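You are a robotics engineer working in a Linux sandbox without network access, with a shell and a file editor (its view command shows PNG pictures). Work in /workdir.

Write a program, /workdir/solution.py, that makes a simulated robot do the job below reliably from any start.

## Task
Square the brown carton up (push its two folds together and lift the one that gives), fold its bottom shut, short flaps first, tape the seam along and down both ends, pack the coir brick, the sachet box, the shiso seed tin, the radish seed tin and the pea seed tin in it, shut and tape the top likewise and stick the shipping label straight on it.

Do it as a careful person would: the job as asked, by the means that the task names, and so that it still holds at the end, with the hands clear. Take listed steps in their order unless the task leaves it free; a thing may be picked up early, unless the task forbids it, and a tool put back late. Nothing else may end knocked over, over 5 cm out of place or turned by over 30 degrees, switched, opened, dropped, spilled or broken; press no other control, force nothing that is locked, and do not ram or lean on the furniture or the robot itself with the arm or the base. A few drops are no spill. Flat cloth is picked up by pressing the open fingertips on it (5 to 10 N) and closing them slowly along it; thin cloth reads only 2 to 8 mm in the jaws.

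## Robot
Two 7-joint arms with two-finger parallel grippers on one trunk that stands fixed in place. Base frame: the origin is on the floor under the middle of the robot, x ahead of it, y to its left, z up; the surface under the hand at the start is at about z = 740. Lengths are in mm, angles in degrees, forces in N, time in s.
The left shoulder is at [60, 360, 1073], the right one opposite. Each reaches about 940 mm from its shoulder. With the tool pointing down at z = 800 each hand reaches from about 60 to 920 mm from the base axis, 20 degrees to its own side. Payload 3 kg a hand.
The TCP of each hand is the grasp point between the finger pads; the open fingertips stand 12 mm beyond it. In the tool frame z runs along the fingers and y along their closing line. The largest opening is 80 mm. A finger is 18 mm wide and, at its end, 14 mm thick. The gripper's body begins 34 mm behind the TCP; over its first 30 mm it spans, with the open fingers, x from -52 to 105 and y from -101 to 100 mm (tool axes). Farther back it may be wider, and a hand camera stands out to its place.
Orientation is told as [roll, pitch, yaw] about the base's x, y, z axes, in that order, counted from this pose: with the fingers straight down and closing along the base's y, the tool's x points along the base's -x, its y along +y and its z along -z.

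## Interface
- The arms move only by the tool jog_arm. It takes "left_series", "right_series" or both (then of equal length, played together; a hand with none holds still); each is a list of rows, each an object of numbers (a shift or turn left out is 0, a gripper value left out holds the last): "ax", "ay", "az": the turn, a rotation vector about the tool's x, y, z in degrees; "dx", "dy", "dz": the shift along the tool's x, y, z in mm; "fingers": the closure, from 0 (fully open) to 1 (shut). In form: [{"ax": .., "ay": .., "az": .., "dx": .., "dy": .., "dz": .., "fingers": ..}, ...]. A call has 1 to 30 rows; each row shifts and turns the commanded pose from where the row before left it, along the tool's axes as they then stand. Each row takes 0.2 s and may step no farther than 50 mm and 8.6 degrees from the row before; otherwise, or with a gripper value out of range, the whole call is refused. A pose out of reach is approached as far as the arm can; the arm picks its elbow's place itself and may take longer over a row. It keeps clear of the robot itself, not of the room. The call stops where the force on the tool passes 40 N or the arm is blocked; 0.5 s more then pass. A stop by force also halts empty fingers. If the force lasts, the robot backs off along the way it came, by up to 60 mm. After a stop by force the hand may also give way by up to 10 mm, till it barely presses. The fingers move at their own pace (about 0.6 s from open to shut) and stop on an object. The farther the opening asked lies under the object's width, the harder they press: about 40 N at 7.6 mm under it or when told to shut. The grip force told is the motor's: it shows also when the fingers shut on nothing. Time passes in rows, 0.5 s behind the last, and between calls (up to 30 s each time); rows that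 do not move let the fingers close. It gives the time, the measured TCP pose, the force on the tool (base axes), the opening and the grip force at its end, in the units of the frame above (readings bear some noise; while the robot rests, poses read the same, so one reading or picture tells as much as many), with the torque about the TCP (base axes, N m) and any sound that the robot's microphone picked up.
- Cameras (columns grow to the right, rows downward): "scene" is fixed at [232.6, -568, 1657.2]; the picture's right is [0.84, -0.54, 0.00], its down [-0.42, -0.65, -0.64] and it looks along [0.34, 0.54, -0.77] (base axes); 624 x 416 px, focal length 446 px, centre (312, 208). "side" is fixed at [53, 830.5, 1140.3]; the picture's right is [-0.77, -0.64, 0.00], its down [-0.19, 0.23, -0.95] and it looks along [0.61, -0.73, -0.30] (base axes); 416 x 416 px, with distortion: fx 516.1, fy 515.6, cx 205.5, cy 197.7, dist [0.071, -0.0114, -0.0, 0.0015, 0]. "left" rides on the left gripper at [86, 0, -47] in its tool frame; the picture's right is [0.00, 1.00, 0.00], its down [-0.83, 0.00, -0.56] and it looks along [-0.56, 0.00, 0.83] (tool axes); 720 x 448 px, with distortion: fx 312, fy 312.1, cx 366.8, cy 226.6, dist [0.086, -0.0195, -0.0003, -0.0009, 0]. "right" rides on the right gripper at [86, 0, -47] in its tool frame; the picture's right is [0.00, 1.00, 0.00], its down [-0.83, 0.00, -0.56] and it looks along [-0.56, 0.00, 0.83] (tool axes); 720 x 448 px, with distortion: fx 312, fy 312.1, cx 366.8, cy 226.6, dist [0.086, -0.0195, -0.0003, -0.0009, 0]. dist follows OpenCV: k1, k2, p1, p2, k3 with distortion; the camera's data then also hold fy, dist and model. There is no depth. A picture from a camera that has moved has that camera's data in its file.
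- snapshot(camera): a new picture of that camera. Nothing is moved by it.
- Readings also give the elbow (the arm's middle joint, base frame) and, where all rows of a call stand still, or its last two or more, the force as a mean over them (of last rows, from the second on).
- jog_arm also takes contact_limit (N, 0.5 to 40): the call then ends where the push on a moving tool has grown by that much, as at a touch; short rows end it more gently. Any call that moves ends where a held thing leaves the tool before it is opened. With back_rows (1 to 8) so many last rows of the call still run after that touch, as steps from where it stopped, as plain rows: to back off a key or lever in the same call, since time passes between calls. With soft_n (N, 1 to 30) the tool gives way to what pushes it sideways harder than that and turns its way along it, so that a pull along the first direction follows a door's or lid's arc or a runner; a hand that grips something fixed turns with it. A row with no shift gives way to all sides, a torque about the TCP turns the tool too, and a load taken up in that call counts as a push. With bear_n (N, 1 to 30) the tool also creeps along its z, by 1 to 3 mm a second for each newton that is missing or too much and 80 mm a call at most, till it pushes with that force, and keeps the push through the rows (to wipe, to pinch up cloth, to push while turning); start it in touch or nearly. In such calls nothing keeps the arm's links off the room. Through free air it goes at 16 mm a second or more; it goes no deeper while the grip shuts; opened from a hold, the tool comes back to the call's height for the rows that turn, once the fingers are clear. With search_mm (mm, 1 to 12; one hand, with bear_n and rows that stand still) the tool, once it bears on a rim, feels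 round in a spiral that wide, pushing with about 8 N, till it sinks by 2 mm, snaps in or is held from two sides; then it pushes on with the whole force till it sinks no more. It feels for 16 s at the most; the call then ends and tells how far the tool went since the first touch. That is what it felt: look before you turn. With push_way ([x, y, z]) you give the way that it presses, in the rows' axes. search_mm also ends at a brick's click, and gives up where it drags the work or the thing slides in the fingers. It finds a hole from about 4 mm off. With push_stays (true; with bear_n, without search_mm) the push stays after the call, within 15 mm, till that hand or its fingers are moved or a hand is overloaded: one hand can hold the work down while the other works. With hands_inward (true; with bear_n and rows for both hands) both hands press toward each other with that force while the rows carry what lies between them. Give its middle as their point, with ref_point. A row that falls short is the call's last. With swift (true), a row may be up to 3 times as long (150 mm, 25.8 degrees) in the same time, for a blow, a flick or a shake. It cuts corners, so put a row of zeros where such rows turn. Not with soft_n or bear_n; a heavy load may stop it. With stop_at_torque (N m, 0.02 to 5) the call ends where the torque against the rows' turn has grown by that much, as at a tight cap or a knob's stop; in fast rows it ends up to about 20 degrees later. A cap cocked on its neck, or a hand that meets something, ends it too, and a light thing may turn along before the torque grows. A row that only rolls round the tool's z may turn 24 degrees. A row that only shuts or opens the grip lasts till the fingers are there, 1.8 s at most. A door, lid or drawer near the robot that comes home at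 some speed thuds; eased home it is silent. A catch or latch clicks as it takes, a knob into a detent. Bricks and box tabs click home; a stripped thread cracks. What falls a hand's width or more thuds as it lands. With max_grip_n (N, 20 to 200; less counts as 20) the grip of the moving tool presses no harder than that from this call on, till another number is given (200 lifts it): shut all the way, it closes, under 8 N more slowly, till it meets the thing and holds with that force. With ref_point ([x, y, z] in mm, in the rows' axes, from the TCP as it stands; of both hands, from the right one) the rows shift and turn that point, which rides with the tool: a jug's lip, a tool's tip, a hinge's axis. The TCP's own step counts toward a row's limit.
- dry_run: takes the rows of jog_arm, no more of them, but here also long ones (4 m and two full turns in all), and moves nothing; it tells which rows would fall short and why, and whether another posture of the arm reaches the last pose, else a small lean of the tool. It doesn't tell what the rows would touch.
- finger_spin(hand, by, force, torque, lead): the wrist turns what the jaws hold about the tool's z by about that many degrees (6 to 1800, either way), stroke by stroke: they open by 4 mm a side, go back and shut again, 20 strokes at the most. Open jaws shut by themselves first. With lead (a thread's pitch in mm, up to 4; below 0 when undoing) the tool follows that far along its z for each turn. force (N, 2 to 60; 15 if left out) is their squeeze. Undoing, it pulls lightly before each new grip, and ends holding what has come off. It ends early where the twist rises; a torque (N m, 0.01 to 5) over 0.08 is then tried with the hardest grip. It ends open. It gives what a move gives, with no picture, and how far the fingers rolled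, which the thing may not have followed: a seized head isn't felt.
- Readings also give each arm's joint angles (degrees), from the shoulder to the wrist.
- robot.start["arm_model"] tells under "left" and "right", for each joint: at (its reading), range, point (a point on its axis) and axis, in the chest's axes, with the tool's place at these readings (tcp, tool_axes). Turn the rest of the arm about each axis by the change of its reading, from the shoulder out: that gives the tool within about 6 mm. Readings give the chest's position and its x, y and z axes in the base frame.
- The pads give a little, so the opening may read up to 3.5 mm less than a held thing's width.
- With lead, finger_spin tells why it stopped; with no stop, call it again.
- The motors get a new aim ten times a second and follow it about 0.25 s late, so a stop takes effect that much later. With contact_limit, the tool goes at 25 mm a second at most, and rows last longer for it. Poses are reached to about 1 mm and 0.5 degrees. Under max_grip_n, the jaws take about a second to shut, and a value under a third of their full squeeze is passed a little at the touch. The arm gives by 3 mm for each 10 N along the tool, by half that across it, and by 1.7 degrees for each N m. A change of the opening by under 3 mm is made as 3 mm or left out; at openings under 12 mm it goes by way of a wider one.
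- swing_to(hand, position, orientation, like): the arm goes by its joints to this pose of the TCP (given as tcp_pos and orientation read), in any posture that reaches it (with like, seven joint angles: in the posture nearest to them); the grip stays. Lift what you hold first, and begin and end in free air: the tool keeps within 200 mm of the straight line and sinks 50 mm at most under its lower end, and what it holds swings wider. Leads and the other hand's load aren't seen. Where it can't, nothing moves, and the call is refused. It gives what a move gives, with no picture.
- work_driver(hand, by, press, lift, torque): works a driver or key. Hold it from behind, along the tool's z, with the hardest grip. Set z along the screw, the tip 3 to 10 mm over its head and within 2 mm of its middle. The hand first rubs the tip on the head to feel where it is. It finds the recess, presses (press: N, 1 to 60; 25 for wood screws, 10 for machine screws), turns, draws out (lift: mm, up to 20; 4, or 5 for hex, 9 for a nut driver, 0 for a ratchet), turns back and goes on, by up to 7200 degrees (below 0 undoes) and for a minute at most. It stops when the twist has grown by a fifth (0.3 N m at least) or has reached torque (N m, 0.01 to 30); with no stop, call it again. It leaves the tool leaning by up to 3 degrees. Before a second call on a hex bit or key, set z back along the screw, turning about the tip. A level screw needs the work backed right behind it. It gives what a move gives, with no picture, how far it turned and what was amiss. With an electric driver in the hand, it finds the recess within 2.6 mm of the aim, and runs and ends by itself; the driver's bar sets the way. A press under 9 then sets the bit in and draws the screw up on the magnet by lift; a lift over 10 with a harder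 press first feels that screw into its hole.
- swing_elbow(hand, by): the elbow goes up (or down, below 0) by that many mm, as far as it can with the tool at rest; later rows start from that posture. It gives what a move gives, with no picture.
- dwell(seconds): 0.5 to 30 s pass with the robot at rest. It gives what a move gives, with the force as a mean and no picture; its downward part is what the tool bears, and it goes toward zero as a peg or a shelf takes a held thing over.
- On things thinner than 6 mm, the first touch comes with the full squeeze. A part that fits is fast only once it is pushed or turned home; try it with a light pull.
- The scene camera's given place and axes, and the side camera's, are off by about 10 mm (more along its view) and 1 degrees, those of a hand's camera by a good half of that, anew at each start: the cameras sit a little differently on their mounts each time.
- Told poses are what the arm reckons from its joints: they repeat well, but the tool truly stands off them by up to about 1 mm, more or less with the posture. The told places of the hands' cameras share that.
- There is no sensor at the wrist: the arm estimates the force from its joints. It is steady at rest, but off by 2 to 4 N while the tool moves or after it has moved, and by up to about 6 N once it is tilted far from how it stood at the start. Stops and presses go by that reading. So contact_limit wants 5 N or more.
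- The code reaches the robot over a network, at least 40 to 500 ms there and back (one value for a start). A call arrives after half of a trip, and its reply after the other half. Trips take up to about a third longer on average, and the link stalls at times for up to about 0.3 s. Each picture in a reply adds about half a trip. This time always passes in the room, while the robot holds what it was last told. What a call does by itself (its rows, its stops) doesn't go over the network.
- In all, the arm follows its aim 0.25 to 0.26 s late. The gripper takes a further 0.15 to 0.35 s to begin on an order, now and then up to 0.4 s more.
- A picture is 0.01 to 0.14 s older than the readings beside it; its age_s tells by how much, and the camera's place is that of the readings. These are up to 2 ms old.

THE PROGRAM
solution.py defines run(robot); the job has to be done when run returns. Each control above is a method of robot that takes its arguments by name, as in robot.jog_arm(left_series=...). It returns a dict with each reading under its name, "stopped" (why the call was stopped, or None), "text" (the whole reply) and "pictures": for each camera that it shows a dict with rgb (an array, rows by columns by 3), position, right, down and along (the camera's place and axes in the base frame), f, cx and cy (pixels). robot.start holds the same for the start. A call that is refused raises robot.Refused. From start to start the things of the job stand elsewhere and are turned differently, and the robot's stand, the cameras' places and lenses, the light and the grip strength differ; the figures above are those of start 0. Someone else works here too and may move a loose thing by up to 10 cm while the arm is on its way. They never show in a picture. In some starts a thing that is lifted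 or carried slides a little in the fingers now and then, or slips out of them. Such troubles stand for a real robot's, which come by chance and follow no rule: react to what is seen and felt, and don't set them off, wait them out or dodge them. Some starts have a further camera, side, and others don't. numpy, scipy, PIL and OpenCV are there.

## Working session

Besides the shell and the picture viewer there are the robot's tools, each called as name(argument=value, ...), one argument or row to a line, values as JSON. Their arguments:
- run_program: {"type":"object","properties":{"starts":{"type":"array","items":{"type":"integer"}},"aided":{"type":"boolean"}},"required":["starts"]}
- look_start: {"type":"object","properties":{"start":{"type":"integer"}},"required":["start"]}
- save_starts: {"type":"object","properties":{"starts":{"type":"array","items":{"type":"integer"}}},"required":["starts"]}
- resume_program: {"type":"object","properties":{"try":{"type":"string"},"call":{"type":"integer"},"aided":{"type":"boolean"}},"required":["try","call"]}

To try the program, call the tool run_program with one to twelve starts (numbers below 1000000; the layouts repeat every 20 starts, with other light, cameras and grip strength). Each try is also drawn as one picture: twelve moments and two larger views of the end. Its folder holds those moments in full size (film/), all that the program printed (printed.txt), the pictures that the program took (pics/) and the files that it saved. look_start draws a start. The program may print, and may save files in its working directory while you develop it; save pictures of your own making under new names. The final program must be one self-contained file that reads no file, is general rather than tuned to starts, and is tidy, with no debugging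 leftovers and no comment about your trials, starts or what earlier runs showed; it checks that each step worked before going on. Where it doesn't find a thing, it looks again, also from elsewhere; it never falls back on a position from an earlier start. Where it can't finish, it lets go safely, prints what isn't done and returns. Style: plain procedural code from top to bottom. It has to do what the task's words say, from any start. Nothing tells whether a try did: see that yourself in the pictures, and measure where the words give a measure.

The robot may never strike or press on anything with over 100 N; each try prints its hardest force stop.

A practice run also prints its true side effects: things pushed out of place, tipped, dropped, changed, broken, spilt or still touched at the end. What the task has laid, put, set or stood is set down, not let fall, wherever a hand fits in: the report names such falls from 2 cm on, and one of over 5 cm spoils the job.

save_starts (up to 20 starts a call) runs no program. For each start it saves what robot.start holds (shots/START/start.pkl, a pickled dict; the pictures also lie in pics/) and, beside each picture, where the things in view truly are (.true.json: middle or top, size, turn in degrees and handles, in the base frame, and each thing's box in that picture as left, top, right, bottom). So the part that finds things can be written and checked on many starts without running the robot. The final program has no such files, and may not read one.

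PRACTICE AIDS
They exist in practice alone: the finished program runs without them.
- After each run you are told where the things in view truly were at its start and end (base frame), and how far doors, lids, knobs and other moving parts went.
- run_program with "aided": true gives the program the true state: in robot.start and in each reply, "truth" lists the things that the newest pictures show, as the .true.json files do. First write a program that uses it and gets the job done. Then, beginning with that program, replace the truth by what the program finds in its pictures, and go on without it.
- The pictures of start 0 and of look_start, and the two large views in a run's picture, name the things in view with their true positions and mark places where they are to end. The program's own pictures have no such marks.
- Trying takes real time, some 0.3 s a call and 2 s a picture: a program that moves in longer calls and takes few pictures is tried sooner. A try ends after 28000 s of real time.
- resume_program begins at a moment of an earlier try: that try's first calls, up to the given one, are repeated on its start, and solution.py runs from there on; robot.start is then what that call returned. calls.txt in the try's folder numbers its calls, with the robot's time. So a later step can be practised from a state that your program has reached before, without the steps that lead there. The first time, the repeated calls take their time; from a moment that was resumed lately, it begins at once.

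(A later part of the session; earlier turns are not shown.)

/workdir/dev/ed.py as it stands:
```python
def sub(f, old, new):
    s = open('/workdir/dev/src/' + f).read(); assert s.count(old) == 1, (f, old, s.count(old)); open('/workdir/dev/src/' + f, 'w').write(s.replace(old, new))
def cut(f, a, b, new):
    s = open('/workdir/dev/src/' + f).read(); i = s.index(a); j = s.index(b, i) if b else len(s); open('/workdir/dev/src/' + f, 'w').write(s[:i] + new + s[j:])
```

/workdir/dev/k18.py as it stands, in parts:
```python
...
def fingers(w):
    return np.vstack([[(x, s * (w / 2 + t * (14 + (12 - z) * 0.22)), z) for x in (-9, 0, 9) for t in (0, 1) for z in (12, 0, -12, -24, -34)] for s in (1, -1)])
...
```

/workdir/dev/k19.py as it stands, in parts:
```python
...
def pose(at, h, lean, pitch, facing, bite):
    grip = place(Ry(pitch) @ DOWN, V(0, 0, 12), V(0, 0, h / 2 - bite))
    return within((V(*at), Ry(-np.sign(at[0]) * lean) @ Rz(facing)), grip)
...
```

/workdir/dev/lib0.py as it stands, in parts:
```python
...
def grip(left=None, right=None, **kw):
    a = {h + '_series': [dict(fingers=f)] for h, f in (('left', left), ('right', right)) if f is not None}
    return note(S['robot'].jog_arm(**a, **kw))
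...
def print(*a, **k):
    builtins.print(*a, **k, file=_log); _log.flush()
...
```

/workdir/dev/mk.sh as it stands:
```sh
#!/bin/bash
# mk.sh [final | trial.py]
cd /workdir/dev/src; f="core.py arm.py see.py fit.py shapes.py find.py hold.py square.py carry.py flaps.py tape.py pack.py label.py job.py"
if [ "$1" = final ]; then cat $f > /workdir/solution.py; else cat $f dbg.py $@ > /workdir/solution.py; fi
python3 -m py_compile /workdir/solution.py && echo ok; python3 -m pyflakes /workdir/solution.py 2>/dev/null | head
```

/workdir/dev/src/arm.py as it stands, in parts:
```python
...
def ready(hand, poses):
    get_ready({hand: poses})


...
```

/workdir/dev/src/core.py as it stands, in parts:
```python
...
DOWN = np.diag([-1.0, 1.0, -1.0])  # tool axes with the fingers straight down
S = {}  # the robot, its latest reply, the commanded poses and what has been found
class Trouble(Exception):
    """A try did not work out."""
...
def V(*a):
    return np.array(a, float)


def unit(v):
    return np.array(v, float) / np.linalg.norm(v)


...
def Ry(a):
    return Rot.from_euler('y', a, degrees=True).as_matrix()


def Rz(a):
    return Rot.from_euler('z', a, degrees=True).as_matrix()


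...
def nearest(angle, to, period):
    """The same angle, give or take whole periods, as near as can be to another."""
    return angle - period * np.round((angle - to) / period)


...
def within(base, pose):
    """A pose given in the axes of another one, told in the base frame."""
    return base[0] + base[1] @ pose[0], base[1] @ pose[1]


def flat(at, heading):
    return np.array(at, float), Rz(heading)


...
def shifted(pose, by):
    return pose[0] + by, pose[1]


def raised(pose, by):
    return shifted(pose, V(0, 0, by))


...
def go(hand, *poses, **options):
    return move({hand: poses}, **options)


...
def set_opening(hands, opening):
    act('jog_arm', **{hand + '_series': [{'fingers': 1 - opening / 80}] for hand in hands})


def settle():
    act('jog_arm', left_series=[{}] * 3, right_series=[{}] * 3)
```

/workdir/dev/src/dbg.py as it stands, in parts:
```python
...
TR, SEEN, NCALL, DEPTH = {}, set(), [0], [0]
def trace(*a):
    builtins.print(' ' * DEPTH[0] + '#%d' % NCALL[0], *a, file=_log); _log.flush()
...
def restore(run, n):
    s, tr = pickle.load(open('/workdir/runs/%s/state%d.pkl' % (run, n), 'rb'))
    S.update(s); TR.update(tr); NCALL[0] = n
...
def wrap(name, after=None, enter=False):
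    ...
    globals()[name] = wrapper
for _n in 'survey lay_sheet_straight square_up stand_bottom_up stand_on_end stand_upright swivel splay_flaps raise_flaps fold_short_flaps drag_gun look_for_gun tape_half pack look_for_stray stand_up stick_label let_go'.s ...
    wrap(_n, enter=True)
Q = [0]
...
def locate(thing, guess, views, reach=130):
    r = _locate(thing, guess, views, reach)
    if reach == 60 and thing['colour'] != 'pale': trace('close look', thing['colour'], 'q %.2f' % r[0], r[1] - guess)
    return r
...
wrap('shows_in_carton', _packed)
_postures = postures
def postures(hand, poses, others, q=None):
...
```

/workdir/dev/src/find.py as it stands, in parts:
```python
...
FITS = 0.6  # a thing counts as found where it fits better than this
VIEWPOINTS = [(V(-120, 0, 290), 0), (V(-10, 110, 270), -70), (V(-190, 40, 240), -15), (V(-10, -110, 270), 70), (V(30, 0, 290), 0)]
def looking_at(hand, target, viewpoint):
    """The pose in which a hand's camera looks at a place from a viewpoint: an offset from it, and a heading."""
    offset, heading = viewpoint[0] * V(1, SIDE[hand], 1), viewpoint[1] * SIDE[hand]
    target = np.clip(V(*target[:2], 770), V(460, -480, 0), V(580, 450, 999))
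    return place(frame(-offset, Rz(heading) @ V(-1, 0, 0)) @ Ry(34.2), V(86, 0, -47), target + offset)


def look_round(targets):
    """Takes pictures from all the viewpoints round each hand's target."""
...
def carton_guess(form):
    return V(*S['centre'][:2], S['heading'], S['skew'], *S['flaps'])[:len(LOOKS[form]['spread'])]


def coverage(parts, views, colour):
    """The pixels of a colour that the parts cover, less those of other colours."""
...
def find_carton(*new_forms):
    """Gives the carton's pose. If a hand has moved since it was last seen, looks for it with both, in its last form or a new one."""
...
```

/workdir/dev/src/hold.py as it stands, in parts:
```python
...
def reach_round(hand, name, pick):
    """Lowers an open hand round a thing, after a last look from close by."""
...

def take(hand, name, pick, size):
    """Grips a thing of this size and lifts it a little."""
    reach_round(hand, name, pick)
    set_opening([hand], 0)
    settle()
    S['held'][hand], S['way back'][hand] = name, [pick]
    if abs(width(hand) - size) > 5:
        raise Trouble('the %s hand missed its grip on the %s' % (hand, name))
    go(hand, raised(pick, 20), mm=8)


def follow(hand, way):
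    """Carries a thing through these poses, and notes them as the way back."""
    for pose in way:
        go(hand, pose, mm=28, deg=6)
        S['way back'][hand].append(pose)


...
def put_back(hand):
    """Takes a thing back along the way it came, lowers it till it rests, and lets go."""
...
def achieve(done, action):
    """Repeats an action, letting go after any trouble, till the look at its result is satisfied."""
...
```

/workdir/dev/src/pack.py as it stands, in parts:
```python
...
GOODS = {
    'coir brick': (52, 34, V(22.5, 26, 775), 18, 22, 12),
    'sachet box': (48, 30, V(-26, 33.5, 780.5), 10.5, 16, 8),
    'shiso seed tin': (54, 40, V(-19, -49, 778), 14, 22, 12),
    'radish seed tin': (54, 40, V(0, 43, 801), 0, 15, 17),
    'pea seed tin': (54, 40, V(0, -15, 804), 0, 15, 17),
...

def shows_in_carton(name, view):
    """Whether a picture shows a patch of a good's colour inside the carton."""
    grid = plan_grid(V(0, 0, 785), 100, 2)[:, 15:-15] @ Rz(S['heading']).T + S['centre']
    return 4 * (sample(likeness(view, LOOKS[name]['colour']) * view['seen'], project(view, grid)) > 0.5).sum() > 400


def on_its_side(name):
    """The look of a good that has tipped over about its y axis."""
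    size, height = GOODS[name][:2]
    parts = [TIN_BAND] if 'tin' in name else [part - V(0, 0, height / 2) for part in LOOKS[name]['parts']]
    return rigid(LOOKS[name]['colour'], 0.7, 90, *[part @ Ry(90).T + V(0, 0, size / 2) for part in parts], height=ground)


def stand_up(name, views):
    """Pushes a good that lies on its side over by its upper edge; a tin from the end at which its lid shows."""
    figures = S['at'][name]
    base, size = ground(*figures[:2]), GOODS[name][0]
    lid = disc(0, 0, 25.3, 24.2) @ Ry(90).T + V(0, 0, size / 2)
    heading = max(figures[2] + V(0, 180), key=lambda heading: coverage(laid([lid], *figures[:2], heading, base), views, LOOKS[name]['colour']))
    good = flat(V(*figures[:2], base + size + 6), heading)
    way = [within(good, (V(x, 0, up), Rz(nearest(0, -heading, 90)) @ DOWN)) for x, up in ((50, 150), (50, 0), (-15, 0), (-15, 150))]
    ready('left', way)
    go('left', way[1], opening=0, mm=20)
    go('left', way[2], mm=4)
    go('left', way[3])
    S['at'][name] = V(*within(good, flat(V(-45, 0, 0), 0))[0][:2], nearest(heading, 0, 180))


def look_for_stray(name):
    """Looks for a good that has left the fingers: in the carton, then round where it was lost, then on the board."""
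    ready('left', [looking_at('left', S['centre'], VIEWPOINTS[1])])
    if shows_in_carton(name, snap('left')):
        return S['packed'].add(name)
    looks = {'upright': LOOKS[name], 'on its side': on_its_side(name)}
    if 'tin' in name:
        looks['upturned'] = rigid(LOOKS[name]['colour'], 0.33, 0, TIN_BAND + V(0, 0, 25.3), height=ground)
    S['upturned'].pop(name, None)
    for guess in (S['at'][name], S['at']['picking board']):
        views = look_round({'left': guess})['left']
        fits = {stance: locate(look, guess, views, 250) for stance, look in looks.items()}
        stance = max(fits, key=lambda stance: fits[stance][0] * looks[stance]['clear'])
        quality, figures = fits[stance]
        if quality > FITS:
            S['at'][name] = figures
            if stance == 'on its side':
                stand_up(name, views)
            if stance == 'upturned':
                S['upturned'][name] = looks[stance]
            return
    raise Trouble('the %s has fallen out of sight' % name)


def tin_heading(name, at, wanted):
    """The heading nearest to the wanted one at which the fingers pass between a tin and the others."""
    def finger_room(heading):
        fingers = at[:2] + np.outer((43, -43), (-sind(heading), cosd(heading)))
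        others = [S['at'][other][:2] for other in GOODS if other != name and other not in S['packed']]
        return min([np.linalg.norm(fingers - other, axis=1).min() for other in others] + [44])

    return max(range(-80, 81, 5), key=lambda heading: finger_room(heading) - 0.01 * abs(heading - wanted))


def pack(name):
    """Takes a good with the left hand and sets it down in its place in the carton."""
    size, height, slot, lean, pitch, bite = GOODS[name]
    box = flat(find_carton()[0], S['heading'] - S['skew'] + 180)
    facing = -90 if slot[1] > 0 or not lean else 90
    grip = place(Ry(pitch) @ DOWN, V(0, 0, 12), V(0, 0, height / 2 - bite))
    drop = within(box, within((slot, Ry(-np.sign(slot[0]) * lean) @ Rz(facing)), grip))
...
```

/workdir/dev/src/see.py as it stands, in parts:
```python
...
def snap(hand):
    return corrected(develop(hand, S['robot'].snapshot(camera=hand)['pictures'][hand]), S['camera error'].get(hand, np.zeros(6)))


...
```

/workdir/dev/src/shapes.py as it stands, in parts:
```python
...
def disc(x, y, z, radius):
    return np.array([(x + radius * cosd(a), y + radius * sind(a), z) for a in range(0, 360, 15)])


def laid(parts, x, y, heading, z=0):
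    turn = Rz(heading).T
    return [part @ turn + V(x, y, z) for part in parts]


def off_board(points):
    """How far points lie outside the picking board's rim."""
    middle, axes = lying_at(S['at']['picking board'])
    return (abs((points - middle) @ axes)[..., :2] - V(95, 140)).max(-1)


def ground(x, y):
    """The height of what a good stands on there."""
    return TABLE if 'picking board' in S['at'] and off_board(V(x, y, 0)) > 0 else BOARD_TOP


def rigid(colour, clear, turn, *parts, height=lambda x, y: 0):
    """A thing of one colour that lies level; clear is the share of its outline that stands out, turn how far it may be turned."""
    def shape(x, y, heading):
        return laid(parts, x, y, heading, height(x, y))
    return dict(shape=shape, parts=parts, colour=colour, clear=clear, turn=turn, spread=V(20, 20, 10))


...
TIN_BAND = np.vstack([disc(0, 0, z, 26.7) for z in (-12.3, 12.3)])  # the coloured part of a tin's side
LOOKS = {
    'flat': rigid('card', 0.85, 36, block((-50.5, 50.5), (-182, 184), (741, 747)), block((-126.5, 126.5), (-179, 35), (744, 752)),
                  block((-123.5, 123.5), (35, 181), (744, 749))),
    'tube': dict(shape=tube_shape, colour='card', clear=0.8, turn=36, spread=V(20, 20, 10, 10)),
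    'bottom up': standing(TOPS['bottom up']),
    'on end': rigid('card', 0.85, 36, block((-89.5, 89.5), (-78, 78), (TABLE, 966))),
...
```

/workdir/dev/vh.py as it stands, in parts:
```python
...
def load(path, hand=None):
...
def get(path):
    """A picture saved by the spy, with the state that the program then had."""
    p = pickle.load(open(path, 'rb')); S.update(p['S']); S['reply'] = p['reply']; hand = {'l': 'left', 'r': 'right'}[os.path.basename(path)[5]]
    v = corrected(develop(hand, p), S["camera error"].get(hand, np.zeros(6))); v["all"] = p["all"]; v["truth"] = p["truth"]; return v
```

View /workdir/runs/115_start300/film.png

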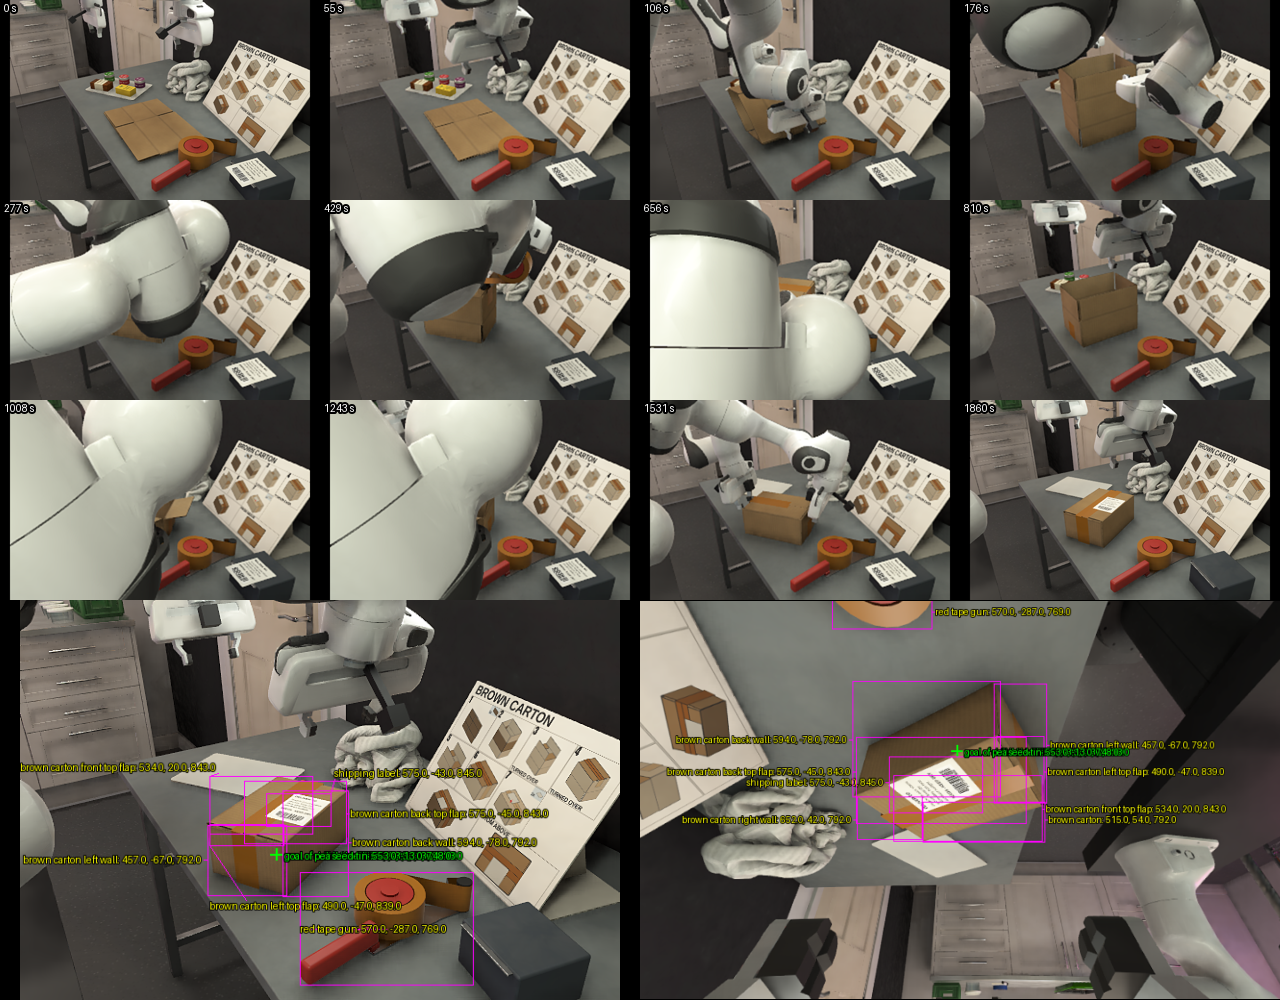

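```bash
cd /workdir/dev; cat vh.py | head -40; python3 - <<'E'
import pickle,glob,json,numpy as np
for s in range(20):
    T={}
    for f in glob.glob('/workdir/shots/%d/pics/*.true.json'%s)+glob.glob('/workdir/shots/%d/*.true.json'%s):
        d=json.load(open(f))
        d=d if isinstance(d,list) else d.get('things',d)
        for t in d: T[t['name']]=t
    def g(n):
        t=T.get(n); 
        return t and (np.round(t.get('centre') or t.get('top'))[:2].astype(int).tolist(), round(t.get('yaw',0)))
    oth=[(n,g(n),T[n].get('size')) for n in T if not any(k in n for k in ('brown','tin','coir','sachet','label','gun','board','leaflet'))]
    print(s,'gun',g('red tape gun'),'lab',g('shipping label')[0] if g('shipping label') else None,'board',g('picking board'),'leaf',g('carton leaflet'),oth)
E
```

```text
import warnings; warnings.filterwarnings('ignore')
# offline vision harness
import os; os.environ['OMP_NUM_THREADS']='1'; os.environ['OPENBLAS_NUM_THREADS']='1'
import pickle, glob, sys, time
for _f in ('core', 'see', 'fit', 'shapes', 'find', 'tape', 'pack', 'label'):
    if os.path.exists('/workdir/dev/src/%s.py' % _f): exec(compile(open('/workdir/dev/src/%s.py' % _f).read(), _f, 'exec'))
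cv2.setNumThreads(1)
np.set_printoptions(precision=1, suppress=True, linewidth=200)
def trace(*a): pass
S['at'] = {}; S['camera error'] = {h: np.zeros(6) for h in HANDS}; S['grey'] = {h: np.ones(3) for h in HANDS}
def load(path, hand=None):
    p = pickle.load(open(path, 'rb'))
    st = p['state']
    hand = min(HANDS, key=lambda h: np.linalg.norm(st[h][0] + st[h][1] @ V(86, 0, -47) - p['position']))
    name = os.path.basename(path)
    w = p.get('opening')
    if w is None:
        w = 80 if name.startswith(('sv', 'label')) else 44 if name.startswith('gunnear') else 22 if name.startswith(('grip', 'near', 'back')) else 52 if name.startswith(('held', 'in')) else 70
        if name.startswith(('box', 'done')) and p['rgb'][370:400, 350:385].mean() < 0.45 * np.median(p['rgb'][:100, 300:420]): w = 0
    S['reply'] = {hand + '_tcp_pos': st[hand][0], hand + '_orientation': Rot.from_matrix(st[hand][1] @ DOWN).as_euler('xyz', degrees=True), hand + '_gripper_width': w}
    v = corrected(develop(hand, p), S['camera error'][hand]); v['truth'] = {t['name']: t for t in p['truth'] or []}; v['all'] = p['all']; v['state'] = st; v['path'] = path
    return v
def use(run):
    c = pickle.load(open(run + '/cal2.pkl', 'rb')); S['camera error'] = c['camera error']; S['grey'] = c['grey']
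SURVEYS = sorted(glob.glob('/workdir/runs/09[67]_start1??'))
FULL = sorted(glob.glob('/workdir/runs/09[45]_start*'))
def draw(v, parts, colour=None, z=2, crop=True):
    im = np.clip(v['rgb'] / S['grey'][v['hand']] * 110, 0, 255).astype(np.uint8)[:, :, ::-1]
    im = cv2.resize(im, None, fx=z, fy=z, interpolation=cv2.INTER_CUBIC)
    b, n, px, ok, _ = edges(parts, v, colour, 3)
    P = project(v, b @ np.concatenate(parts))
    for p, q, o in zip(P, px, ok):
        good = o > 0 and np.linalg.norm(p - q) < 1.3
        cv2.circle(im, tuple(np.int32((p + .5) * z - .5 + .5)), 1, (0, 255, 0) if good else (255, 0, 255), -1)
    if crop and len(P):
        lo = np.maximum(P.min(0) - 25, 0).astype(int) * z; hi = (P.max(0) + 25).astype(int) * z
        im = im[lo[1]:hi[1], lo[0]:hi[0]]
    return im
def show(ims, cols=4, w=480):
    ims = [cv2.resize(i, None, fx=min(w / i.shape[1], w * .8 / i.shape[0]), fy=min(w / i.shape[1], w * .8 / i.shape[0]), interpolation=cv2.INTER_AREA) for i in ims]
0 gun None lab [639, -457] board ([626, 369], 32) leaf None []
1 gun None lab [512, -456] board ([534, 398], -81) leaf None []
2 gun ([500, -290], 13) lab [523, -452] board ([527, 363], -156) leaf ([829, -190], -86) []
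3 gun None lab [662, -518] board None leaf None []
4 gun None lab [533, -408] board None leaf None []
5 gun ([498, -236], 11) lab [483, -409] board ([502, 422], 74) leaf None []
6 gun None lab [649, -406] board ([641, 431], 7) leaf None []
7 gun None lab [472, -400] board ([465, 443], 73) leaf None []
8 gun None lab [622, -500] board ([557, 309], -90) leaf None []
9 gun None lab [522, -550] board None leaf None []
10 gun ([620, -154], 10) lab [700, -362] board None leaf None []
11 gun ([607, -323], 13) lab [660, -506] board ([645, 305], 95) leaf None []
12 gun None lab [622, -550] board ([635, 309], -39) leaf None []
13 gun None lab [488, -461] board ([471, 361], 31) leaf ([784, -227], -96) []
14 gun None lab [672, -456] board ([625, 401], 29) leaf None []
15 gun None lab [621, -471] board ([616, 399], -171) leaf None []
16 gun None lab [622, -400] board ([595, 406], 41) leaf None []
17 gun ([490, -287], 9) lab [550, -454] board ([466, 354], -170) leaf ([831, -221], -86) []
18 gun ([601, -327], 9) lab [621, -508] board None leaf None []
19 gun None lab [572, -450] board ([574, 374], 41) leaf None []
```

```bash
cd /workdir/runs/114_start212; cut -c1-220 log.txt | head -70; ls | head -60 | tr '\n' ' '
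```

```text
#605 pack pea seed tin t=1050
 #611 found pea seed tin q 1.11 [730.5 351.4  -0.9] err [0.5 0.4 0. ]
 #612 MOVED pea seed tin [730.0, 351.0, 766.0] -27.0 -> [680.0, 349.0, 766.0] -31.0 0
 #614 close look green q 0.07 [-61.7  -2.7   1.5]
 #614 TROUBLE the pea seed tin has been moved [('pack', 1411), ('take', 812), ('reach_round', 805)] L [732.9 353.4 825.6] [-0.9  0.6  1. ] R [ 520.5 -333.6 1075. ] [-0.7  0.5  0.1]
#615 let_go t=1064
#617 pack pea seed tin t=1069
 #623 found pea seed tin q 1.11 [650.9 348.3  -1.6] err [0.9 0.3 0. ]
 #629 found pea seed tin q 1.11 [651.  348.5  -0.1] err [1.  0.5 0. ]
 #632 close look green q 1.11 [ 0.   0.1 -1.9]
 #639 carried; in hand [ 1.3  2.2 16.5] 0
#643 pack pea seed tin t=1111
 #649 found pea seed tin q 1.11 [651.1 348.6   0. ] err [ 1.1 -0.4  0. ]
 #652 close look green q 1.11 [-0.1  0.3 -1.6]
 #659 carried; in hand [ 0.7  2.9 16.3] 0
#663 pack pea seed tin t=1146
 #669 found pea seed tin q 1.11 [651.5 349.    0.2] err [ 0.5 -0.   0. ]
 #672 close look green q 1.11 [ 0.1  0.1 -2. ]
 #679 carried; in hand [ 2.3  2.8 15.7] 0
#683 pack pea seed tin t=1181
 #689 found pea seed tin q 1.11 [652.  348.5   2. ] err [1.  0.5 0. ]
 #692 close look green q 1.11 [-0.2  0.4  0.4]
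 #699 carried; in hand [ 2.3  2.8 15.7] 0
#703 pack pea seed tin t=1216
 #709 found pea seed tin q 1.11 [652.9 348.1   1.4] err [0.9 0.1 0. ]
 #712 close look green q 1.11 [-0.2  0.1  1.3]
 #719 carried; in hand [ 2.9  2.1 15.9] 0
#723 pack pea seed tin t=1250
 #729 found pea seed tin q 1.11 [653.6 346.9   1.4] err [ 0.6 -0.1  0. ]
 #732 close look green q 1.11 [-0.4 -0.1  1.7]
 #739 carried; in hand [ 3.   3.5 15.9] 0
#743 pack pea seed tin t=1284
 #749 found pea seed tin q 1.11 [654.5 345.2   2.7] err [0.5 0.2 0. ]
 #752 close look green q 1.11 [-0.   0.1  0.5]
 #759 carried; in hand [ 2.3  2.8 15.7] 0
#763 pack pea seed tin t=1318
 #769 found pea seed tin q 1.11 [655.9 343.6   4.2] err [0.9 0.6 0. ]
 #772 close look green q 1.11 [-0.3  0.2  1.3]
 #779 carried; in hand [ 2.3  2.8 15.7] 0
#783 pack pea seed tin t=1353
 #789 found pea seed tin q 1.11 [657.8 342.1   3.7] err [0.8 0.1 0. ]
 #792 close look green q 1.11 [-0.4  0.3  2.4]
 #799 carried; in hand [ 3.7  2.8 16.1] 0
#803 pack pea seed tin t=1389
 #809 found pea seed tin q 1.11 [659.7 339.3   4.9] err [0.7 0.3 0. ]
 #812 close look green q 1.11 [-0.3  0.3 -0.1]
 #819 carried; in hand [ 4.4  3.4 16.3] 0
#823 pack pea seed tin t=1422
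 #829 found pea seed tin q 1.11 [661.3 337.2   5.1] err [1.3 0.2 0. ]
 #832 close look green q 1.11 [-0.2  0.1  0.6]
 #838 ['heard: thud', 'stopped in row 9 (left hand): the held thing left the tool; the commanded pose is now the measured one']
 #838 SLIP after 4.4 s from [663.6 339.2 780.6] at [606.9 106.  950.4] [563.0, 81.0, 767.0] 88
 #838 TROUBLE stopped in row 9 (left hand): the held thing left the tool; the commanded pose is now the measured one [('pack', 1413), ('there_and_back', 1685), ('follow', 824), ('go', 189)] L [606.9 106.  950.4] [-1.2  1
#839 let_go t=1446
#842 look_for_stray pea seed tin t=1450
 #846 in carton False [('coir', [25.0, 25.0, 763.0], 5), ('sach', [-31.0, 34.0, 762.0], 8), ('shis', [-23.0, -46.0, 766.0], 6), ('radi', [-1.0, 43.0, 798.0], 5)]
 #859 stand_up pea seed tin t=1475
  #863 MOVED brown carton [483.0, -154.0, 792.0] 131.0 -> [497.0, -169.0, 793.0] 132.0 90
  #863 MOVED coir brick [506.0, -101.0, 763.0] -49.0 -> [516.0, -111.0, 763.0] -50.0 6
  #863 MOVED sachet box [537.0, -149.0, 762.0] -48.0 -> [549.0, -159.0, 761.0] -48.0 7
  #863 MOVED shiso seed tin [591.0, -89.0, 766.0] -107.0 -> [601.0, -98.0, 766.0] -107.0 5
  #863 MOVED radish seed tin [510.0, -132.0, 798.0] -34.0 -> [522.0, -143.0, 798.0] -36.0 6
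  #864 MOVED coir brick [516.0, -111.0, 763.0] -50.0 -> [551.0, -66.0, 768.0] -51.0 7
  #864 MOVED sachet box [549.0, -159.0, 761.0] -48.0 -> [582.0, -114.0, 766.0] -48.0 7
  #864 MOVED shiso seed tin [601.0, -98.0, 766.0] -107.0 -> [635.0, -53.0, 767.0] -108.0 6
  #864 MOVED radish seed tin [522.0, -143.0, 798.0] -36.0 -> [557.0, -97.0, 803.0] -37.0 6
#865 pack pea seed tin t=1491
 #891 TROUBLE the pea seed tin is not to be seen [('find', 678)] L [645.5 121.  968.7] [-2.2  3.   1. ] R [ 520.  -333.9 1074.2] [-1.1  2.5 -1.8]
#892 let_go t=1526
 #894 ['left hand out of reach, approached as far as the arm can: row 1 (row 1: the arm is stretched; short by 4.0 mm and 0.0 degrees)']
calls.txt film film.png log.txt p0611l_approach.pkl p0614l_reach_round.pkl p0615s_trial.pkl p0623l_approach.pkl p0629l_approach.pkl p0632l_reach_round.pkl p0649l_approach.pkl p0652l_reach_round.pkl p0669l_approach.pkl p0672l_reach_round.pkl p0689l_approach.pkl p0692l_reach_round.pkl p0709l_approach.pkl p0712l_reach_round.pkl p0729l_approach.pkl p0732l_reach_round.pkl p0749l_approach.pkl p0752l_reach_round.pkl p0769l_approach.pkl p0772l_reach_round.pkl p0789l_approach.pkl p0792l_reach_round.pkl p0809l_approach.pkl p0812l_reach_round.pkl p0829l_approach.pkl p0832l_reach_round.pkl p0839s_trial.pkl p0846l_look_for_stray.pkl p0851l_look_round.pkl p0853l_look_round.pkl p0855l_look_round.pkl p0857l_look_round.pkl p0859l_look_round.pkl p0871l_approach.pkl p0875l_find.pkl p0879l_find.pkl p0883l_find.pkl p0887l_find.pkl p0891l_find.pkl p0892s_approach.pkl p0898l_look_for_stray.pkl p0905l_look_round.pkl p0907l_look_round.pkl p0909l_look_round.pkl p0911l_look_round.pkl p0913l_look_round.pkl p0920s_look_for_stray.pkl p0926l_look_for_stray.pkl p0933l_look_round.pkl p0935l_look_round.pkl p0937l_look_round.pkl p0939l_look_round.pkl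 p0941l_look_round.pkl p0953l_approach.pkl p0957l_find.pkl p0961l_find.pkl 
```

```bash
cd /workdir/dev; sed -n 40,70p vh.py; cat mont.py; python3 - <<'E'
import pickle,cv2,numpy as np
R='/workdir/runs/114_start212/'
ims=[]
for f in ['p0839s_trial','p0846l_look_for_stray','p0851l_look_round','p0853l_look_round','p0855l_look_round','p0857l_look_round','p0859l_look_round','p0871l_approach','p0892s_approach']:
    p=pickle.load(open(R+f+'.pkl','rb'))
    t=p['all'].get('pea seed tin'); print(f,t['centre'],t['tilt'],t['yaw'],p['S']['centre'],p['S']['at']['picking board'],p['S']['at']['tape gun'],p['S']['at']['pea seed tin'])
    ims.append(cv2.resize(p['rgb'][:,:,::-1],(600,373)))
cv2.imwrite('/tmp/m.png',np.vstack([np.hstack(ims[i:i+3]) for i in (0,3,6)]))
E
```

```text
    ims = [cv2.resize(i, None, fx=min(w / i.shape[1], w * .8 / i.shape[0]), fy=min(w / i.shape[1], w * .8 / i.shape[0]), interpolation=cv2.INTER_AREA) for i in ims]
    h = max(i.shape[0] for i in ims)
    out = np.zeros((h * -(-len(ims) // cols), w * cols, 3), np.uint8)
    for k, im in enumerate(ims): out[k // cols * h:k // cols * h + im.shape[0], k % cols * w:k % cols * w + im.shape[1]] = im
    cv2.imwrite('/tmp/m.png', out)
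def tp(t, off=0): return V(*t['centre'][:2], t['yaw'] + off)
HALF_LENGTH, HALF_WIDTH, BOTTOM_UP, UPRIGHT = 113.75, 78.5, 918.75, 845.5
def carton_truth(v):
    A, st = v['all'], v['state']; c = A['brown carton']; h = nearest(c['yaw'], st['heading'], 180)
    p = V(*c['centre'][:2], 0); side = np.sign((Rz(h).T @ (p - st['centre']))[1]); ctr = p - Rz(h) @ V(0, side * 77, 0); shear = 0
    for wn in ('right', 'left'):
        o = Rz(h).T @ (V(*A['brown carton %s wall' % wn]['centre'][:2], 0) - ctr)
        if abs(abs(o[0]) - 112) < 8 and abs(o[1]) < 3 and 'brown carton %s wall' % wn in v['truth2']:
            d = o[0] - np.sign(o[0]) * 112; ctr = ctr + Rz(h) @ V(d, 0, 0); shear = -np.degrees(d / 77 * side); break
    which = 'bottom' if st['top'] > 900 else 'top'; fl = [np.nan] * 4
    for wn in ('front', 'back', 'left', 'right'):
        n = 'brown carton %s %s flap' % (wn, which); t = A.get(n)
        if t and n in v['truth2']:
            o = Rz(h).T @ (V(*t['centre'][:2], 0) - ctr)
            fl[(0 if o[1] > 0 else 1) if wn in ('front', 'back') else (2 if o[0] < 0 else 3)] = t['now']
    return np.r_[ctr[:2], h, shear, fl]
def pair(f):
    vs = [load(f), load(f[:-5] + 'r.pkl')]; vs[1]['truth2'] = {**vs[0]['truth'], **vs[1]['truth']}; S['top'] = vs[1]['state']['top']
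    return vs

def get(path):
    """A picture saved by the spy, with the state that the program then had."""
    p = pickle.load(open(path, 'rb')); S.update(p['S']); S['reply'] = p['reply']; hand = {'l': 'left', 'r': 'right'}[os.path.basename(path)[5]]
    v = corrected(develop(hand, p), S["camera error"].get(hand, np.zeros(6))); v["all"] = p["all"]; v["truth"] = p["truth"]; return v
import sys, cv2, numpy as np, pickle, os
cols, scale = int(sys.argv[1]), float(sys.argv[2])
ims = []
for f in sys.argv[3:]:
    im = pickle.load(open(f, 'rb'))['rgb'][:, :, ::-1].copy() if f.endswith('.pkl') else cv2.imread(f)
    im = cv2.resize(im, None, fx=scale, fy=scale, interpolation=cv2.INTER_AREA if scale < 1 else cv2.INTER_CUBIC)
    cv2.putText(im, os.path.basename(os.path.dirname(os.path.abspath(f)))[-7:] + ' ' + os.path.basename(f)[:-4], (3, 14), 0, 0.45, (0, 255, 255), 1)
    ims.append(im)
h, w = max(i.shape[0] for i in ims), max(i.shape[1] for i in ims)
out = np.zeros((h * -(-len(ims) // cols), w * cols, 3), np.uint8)
for k, im in enumerate(ims): out[k // cols * h:k // cols * h + im.shape[0], k % cols * w:k % cols * w + im.shape[1]] = im
cv2.imwrite('/tmp/m.png', out)
p0839s_trial [563.0, 81.0, 767.0] 88 -38.0 [ 541.11007014 -103.00697383    0.        ] [635.67805204 309.42667032 -38.33268834] [ 583.68988571 -376.08302692    4.91614324] [661.25489022 337.1907289    5.08978322]
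p0846l_look_for_stray [563.0, 81.0, 767.0] 88 -38.0 [ 541.11007014 -103.00697383    0.        ] [635.67805204 309.42667032 -38.33268834] [ 583.68988571 -376.08302692    4.91614324] [606.9        106.           5.08978322]
p0851l_look_round [563.0, 81.0, 767.0] 88 -38.0 [ 541.11007014 -103.00697383    0.        ] [635.67805204 309.42667032 -38.33268834] [ 583.68988571 -376.08302692    4.91614324] [606.9        106.           5.08978322]
p0853l_look_round [563.0, 81.0, 767.0] 88 -38.0 [ 541.11007014 -103.00697383    0.        ] [635.67805204 309.42667032 -38.33268834] [ 583.68988571 -376.08302692    4.91614324] [606.9        106.           5.08978322]
p0855l_look_round [563.0, 81.0, 767.0] 88 -38.0 [ 541.11007014 -103.00697383    0.        ] [635.67805204 309.42667032 -38.33268834] [ 583.68988571 -376.08302692    4.91614324] [606.9        106.           5.08978322]
p0857l_look_round [563.0, 81.0, 767.0] 88 -38.0 [ 541.11007014 -103.00697383    0.        ] [635.67805204 309.42667032 -38.33268834] [ 583.68988571 -376.08302692    4.91614324] [606.9        106.           5.08978322]
p0859l_look_round [563.0, 81.0, 767.0] 88 -38.0 [ 541.11007014 -103.00697383    0.        ] [635.67805204 309.42667032 -38.33268834] [ 583.68988571 -376.08302692    4.91614324] [606.9        106.           5.08978322]
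p0871l_approach [565.0, 91.0, 767.0] 88 -14.0 [ 541.11007014 -103.00697383    0.        ] [635.67805204 309.42667032 -38.33268834] [ 583.68988571 -376.08302692    4.91614324] [595.23396246 120.99716088  52.26217332]
p0892s_approach [565.0, 91.0, 767.0] 88 -14.0 [ 541.11007014 -103.00697383    0.        ] [635.67805204 309.42667032 -38.33268834] [ 583.68988571 -376.08302692    4.91614324] [595.23396246 120.99716088  52.26217332]
```

View /tmp/m.png

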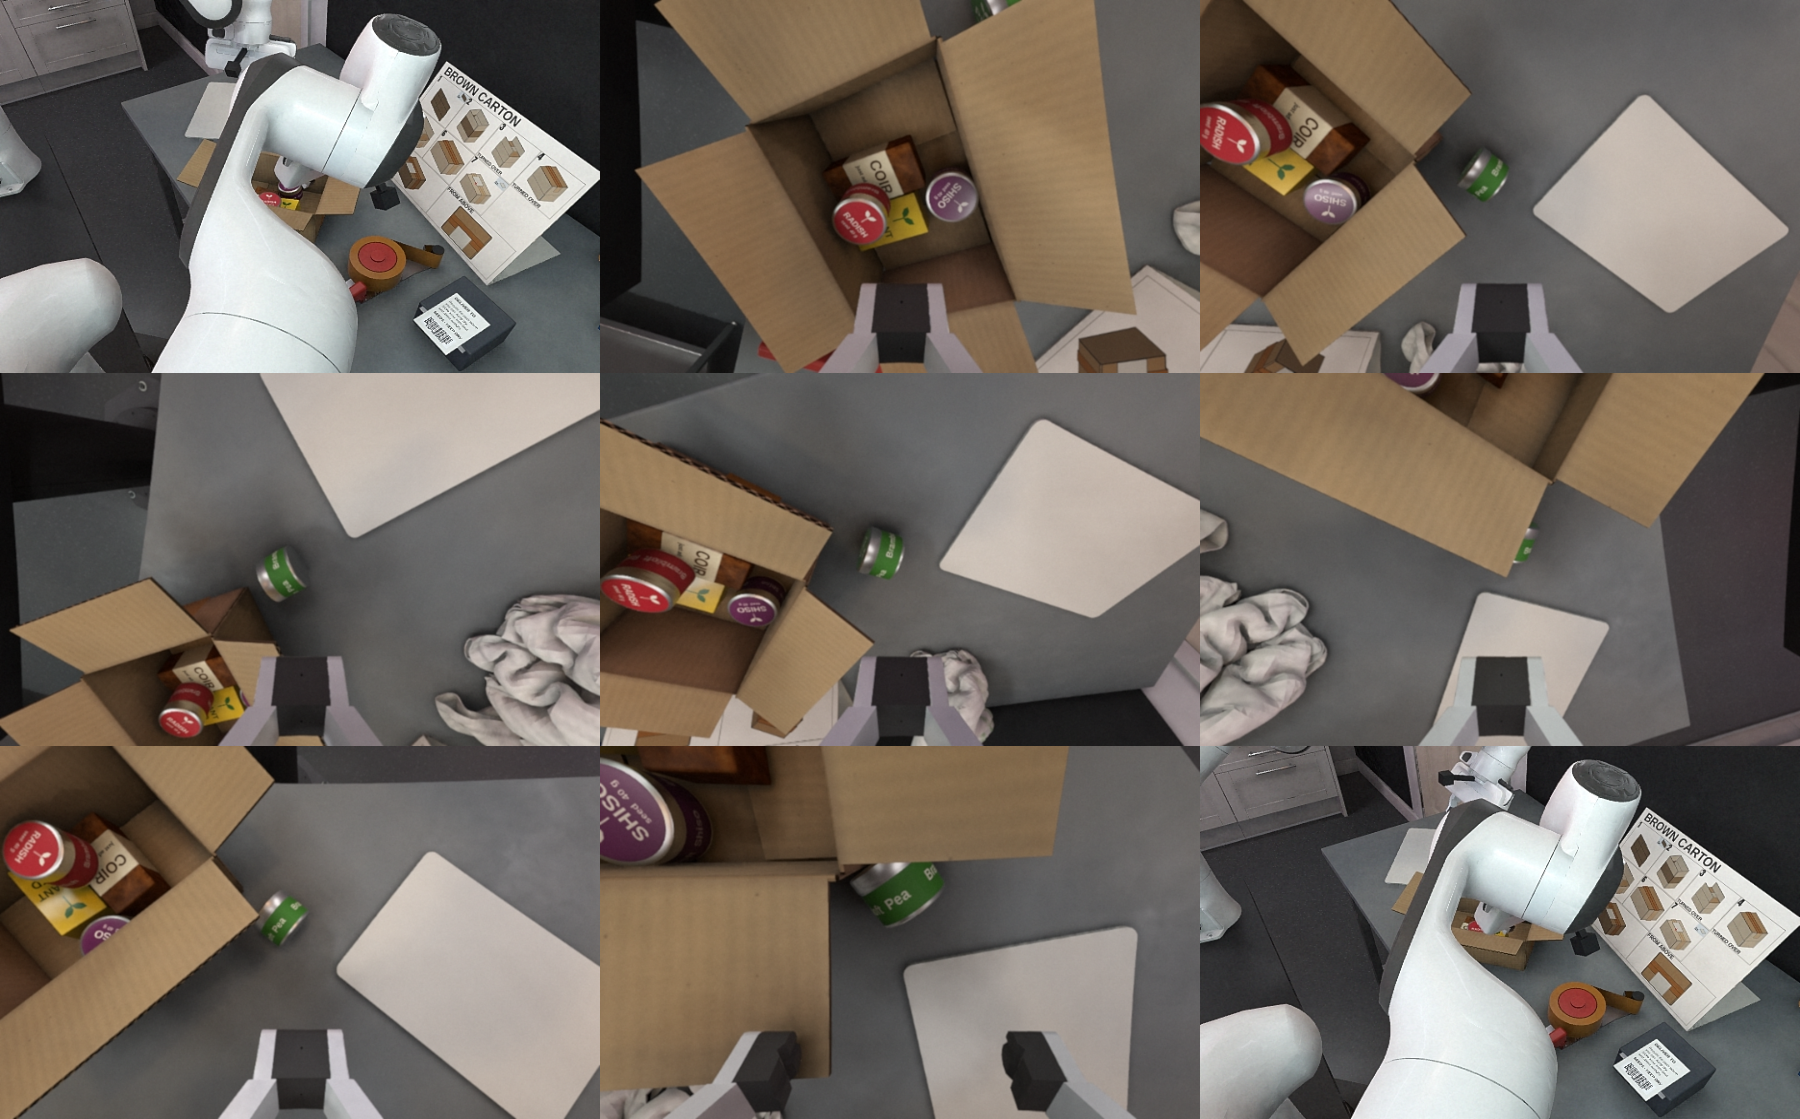

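```bash
cd /workdir/runs; grep -H -E "TROUBLE.*left the tool" 1[01]*_start*/log.txt | cut -c1-40,125-330 | sed 's/\[(.*)\]//' ; for d in 112_*; do echo $d; grep -E "^ *#[0-9]+ (pack|look_for_stray|fold_short|splay)|found (coir|sachet|shiso|radish|pea).*" $d/log.txt | grep -E "pack|stray" | tr '\n' ';' ; echo; done
```

```text
108_start30/log.txt: #142 TROUBLE stoppemeasured one  L [666.4 400.2 937.9] [-0.2  3.   1.1] R [ 579.5 -111.2 1075. ] [ 0.8  2.2 -0.2]
110_start207/log.txt: #246 TROUBLE stoppe measured one  L [460.2  71.  924.6] [-1.   1.3  8.2] R [ 453.5 -254.7  872. ] [ 0.2  0.7 -1.7]
112_start217/log.txt: #582 TROUBLE stopp measured one  L [422.7 347.4 931.4] [0.6 1.  0. ] R [ 528.7 -242.3 1075. ] [ 0.8 -2.7 -0.1]
113_start212/log.txt: #654 TROUBLE stoppe measured one  L [600.7 108.4 950.9] [-0.1  2.6  0.5] R [ 521.1 -333.2 1075. ] [-0.3  2.4 -0.3]
114_start212/log.txt: #838 TROUBLE stopp measured one  L [606.9 106.  950.4] [-1.2  1.   0. ] R [ 519.5 -333.5 1074.2] [-0.7  0.1 -0.9]
112_start205
#566 pack coir brick t=931;#591 pack sachet box t=968;#623 pack shiso seed tin t=1012;#654 pack radish seed tin t=1055;#683 pack pea seed tin t=1096;
112_start209
#503 pack coir brick t=840;#516 look_for_stray coir brick t=856;#521 look_for_stray coir brick t=863;#527 look_for_stray coir brick t=870;
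112_start212
#496 pack coir brick t=874;#518 pack sachet box t=912;#547 pack shiso seed tin t=960;#576 pack radish seed tin t=1004;#605 pack pea seed tin t=1050;#627 look_for_stray pea seed tin t=1084;#633 look_for_stray pea seed tin t=1092;#639 look_for_stray pea seed tin t=1100;
112_start217
#472 pack coir brick t=805;#498 pack sachet box t=843;#531 pack shiso seed tin t=891;#562 pack radish seed tin t=935;#586 look_for_stray radish seed tin t=965;#608 look_for_stray radish seed tin t=994;#625 look_for_stray radish seed tin t=1018;
```

```bash
cd /workdir/dev; python3 - <<'E'
from ed import *
cut('pack.py', "def stand_up(name, views):", "def tin_heading", '''def look_for_stray(name):
    """Looks for a good round where it was lost, then on the board. Gives how it lies, and the pictures."""
    looks = {'upright': LOOKS[name], 'on its side': on_its_side(name)}
    if 'tin' in name:
        looks['upturned'] = rigid(LOOKS[name]['colour'], 0.33, 0, TIN_BAND + V(0, 0, 25.3), height=ground)
    for guess in (S['at'][name], S['at']['picking board']):
        views = look_round({'left': guess})['left']
        fits = {stance: locate(look, guess, views, 250) for stance, look in looks.items()}
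        stance = max(fits, key=lambda stance: fits[stance][0] * looks[stance]['clear'])
        if fits[stance][0] > FITS:
            S['at'][name], S['upturned'] = fits[stance][1], {name: looks[stance]} if stance == 'upturned' else {}
            return stance, views
    raise Trouble('the %s has fallen out of sight' % name)


def obstacles(name):
    """Points on the carton, on its flaps and on the goods that wait on the board, but for this one."""
    parts = LOOKS['upright']['shape'](*carton_guess('upright'))
    parts += [part for other in waiting(name) for part in LOOKS[other]['shape'](*S['at'][other])]
    return np.concatenate([np.linspace(part[:, None], part[None], 13).reshape(-1, 3) for part in parts])


def clearance(pose, points):
    """The mm that a hand keeps from some points, as it comes to a pose along its fingers."""
    x, y, z = ((points - pose[0]) @ pose[1]).T
    return min(np.maximum.reduce([abs(x - middle) - half_x, abs(y) - half_y, z - front]).min() for middle, half_x, half_y, front in HAND)


def clearest_grip(name, at, leans, wanted):
    """The grip on a good at this place that keeps best off the obstacles. Gives its pose, heading and lean."""
    points, headings = obstacles(name), range(-180, 180, 15) if 'tin' in name else at[2] + V(-90, 90)
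    grips = [((V(*at[:2], ground(*at[:2]) + 27), Rz(heading) @ Ry(lean) @ DOWN), heading, lean) for heading in headings for lean in leans]
    return max(grips, key=lambda grip: min(clearance(grip[0], points), 20) - 0.1 * abs(grip[2]) - 0.04 * abs(nearest(grip[1] - wanted, 0, 360)))


def fetch(name):
    """Takes a good from the table, coming in under the carton's flaps if need be, and sets it down on the board."""
    find_carton()
    pick, heading, lean = clearest_grip(name, S['at'][name], (-26, -13, 0, 13, 26), -60)
    put = clearest_grip(name, S['free place'], [lean], heading)[0]
    near = shifted(pick, -50 * pick[1][:, 2])
    outside = shifted(near, 80 * unit(pick[0] * V(1, 1, 0) - S['centre']))
    way = [near, outside, raised(outside, 110), raised(put, 150)]
    ready('left', way[-2::-1] + [pick] + way + [put])
    go('left', outside, opening=80, mm=20)
    go('left', near, mm=8)
    if go('left', pick, mm=4, contact_limit=12):
        raise Trouble('the fingers did not pass round the %s' % name)
    close_on('left', name, pick)
    follow('left', way)
    S['way back']['left'] = [put, way[-1]]
    put_back('left')
    S['at'][name] = S['free place'].copy()


def stand_up(name, views):
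    """Pushes a good that lies on its side over by its upper edge; a tin from the end at which its lid shows."""
    figures = S['at'][name]
    base, size = ground(*figures[:2]), GOODS[name][0]
    lid = disc(0, 0, 25.3, 24.2) @ Ry(90).T + V(0, 0, size / 2)
    heading = max(figures[2] + V(0, 180), key=lambda heading: coverage(laid([lid], *figures[:2], heading, base), views, LOOKS[name]['colour']))
    good = flat(V(*figures[:2], base + size + 6), heading)
    ways = [[within(good, (V(x, 0, up), Rz(nearest(0, -heading, 90) + turn) @ DOWN)) for x, up in ((50, 150), (50, 0), (-15, 0), (-15, 150))] for turn in (0, -90, 90)]
    points = obstacles(name)
    way = max(ways, key=lambda way: min(clearance(way[1], points), clearance(way[2], points), 10))
    ready('left', way)
    go('left', way[1], opening=0, mm=20)
    go('left', way[2], mm=4)
    go('left', way[3])


def recover(name):
    """Looks for a good that has left the fingers, and unless it is in the carton gets it to stand on the board."""
    ready('left', [looking_at('left', S['centre'], VIEWPOINTS[1])])
    if shows_in_carton(name, snap('left')):
        return S['packed'].add(name)
    for _ in range(5):
        stance, views = look_for_stray(name)
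        if off_board(S['at'][name]) > -10:
            fetch(name)
        elif stance == 'on its side':
            stand_up(name, views)
        else:
            return
    raise Trouble('the %s cannot be stood on the board' % name)


''')
sub('pack.py', '''

def shows_in_carton''', '''HAND = [(0, 9, 54, 12), (0, 22, 102, -34), (66, 46, 22, -45), (0, 52, 52, -105)]  # fingers, body, camera, wrist: middle x, half x, half y, front z


def waiting(name):
    """The goods other than this one that are still to be packed."""
    return [other for other in GOODS if other != name and other not in S['packed']]


def shows_in_carton''')
sub('pack.py', '''        others = [S['at'][other][:2] for other in GOODS if other != name and other not in S['packed']]
        return min([np.linalg.norm(fingers - other, axis=1).min() for other in others] + [44])''', '''        return min([np.linalg.norm(fingers - S['at'][other][:2], axis=1).min() for other in waiting(name)] + [44])''')
sub('pack.py', '''            look_for_stray(name)
        if name not in S['packed']:
            pack(name)

    for name''', '''            recover(name)
        if name not in S['packed']:
            pack(name)

    S['free place'] = S['at']['coir brick'].copy()
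    for name''')
sub('hold.py', '''def take(hand, name, pick, size):
    """Grips a thing of this size and lifts it a little."""
    reach_round(hand, name, pick)
    set_opening([hand], 0)
    settle()
    S['held'][hand], S['way back'][hand] = name, [pick]
''', '''def close_on(hand, name, pick):
    set_opening([hand], 0)
    settle()
    S['held'][hand], S['way back'][hand] = name, [pick]


def take(hand, name, pick, size):
    """Grips a thing of this size and lifts it a little."""
    reach_round(hand, name, pick)
    close_on(hand, name, pick)
''')
sub('dbg.py', "look_for_stray stand_up", "recover fetch stand_up")
sub('dbg.py', "_postures = postures", '''wrap('look_for_stray', lambda r, n, name: trace('stray', r[0], S['at'][name], 'q %.2f' % Q[0], 'true', {k: TR[name][k] for k in ('centre', 'yaw', 'tilt')}, 'local', Rz(-S['heading']) @ (V(*S['at'][name][:2], 0) - S['centre'])))
wrap('clearest_grip', lambda r, n, name, *a: trace('grip', r[1:], 'clear %.0f' % clearance(r[0], obstacles(name))))
_postures = postures''')
E
cat ed.py; cat > src/t1.py <<'E'
def trial():
    restore('114_start212', 842); NCALL[0] = 842
    S['free place'] = pickle.load(open('/workdir/runs/112_start212/state496.pkl', 'rb'))[0]['at']['coir brick']
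    S['seen at'] = None
    name = 'pea seed tin'
    def get_in():
        recover(name)
        if name not in S['packed']: pack(name)
    achieve(lambda: name in S['packed'], get_in)
E
./mk.sh t1.py; sed -n 836,845p ../runs/114_start212/calls.txt | cut -c1-150
```

```text
def sub(f, old, new):
    s = open('/workdir/dev/src/' + f).read(); assert s.count(old) == 1, (f, old, s.count(old)); open('/workdir/dev/src/' + f, 'w').write(s.replace(old, new))
def cut(f, a, b, new):
    s = open('/workdir/dev/src/' + f).read(); i = s.index(a); j = s.index(b, i) if b else len(s); open('/workdir/dev/src/' + f, 'w').write(s[:i] + new + s[j:])
ok
836 1441.3 s jog_arm
837 1443.0 s jog_arm
838 1445.7 s jog_arm
839 1445.9 s snapshot
840 1446.9 s jog_arm
841 1448.4 s jog_arm
842 1449.5 s jog_arm
843 1450.7 s jog_arm
844 1454.2 s jog_arm
845 1456.1 s jog_arm
```

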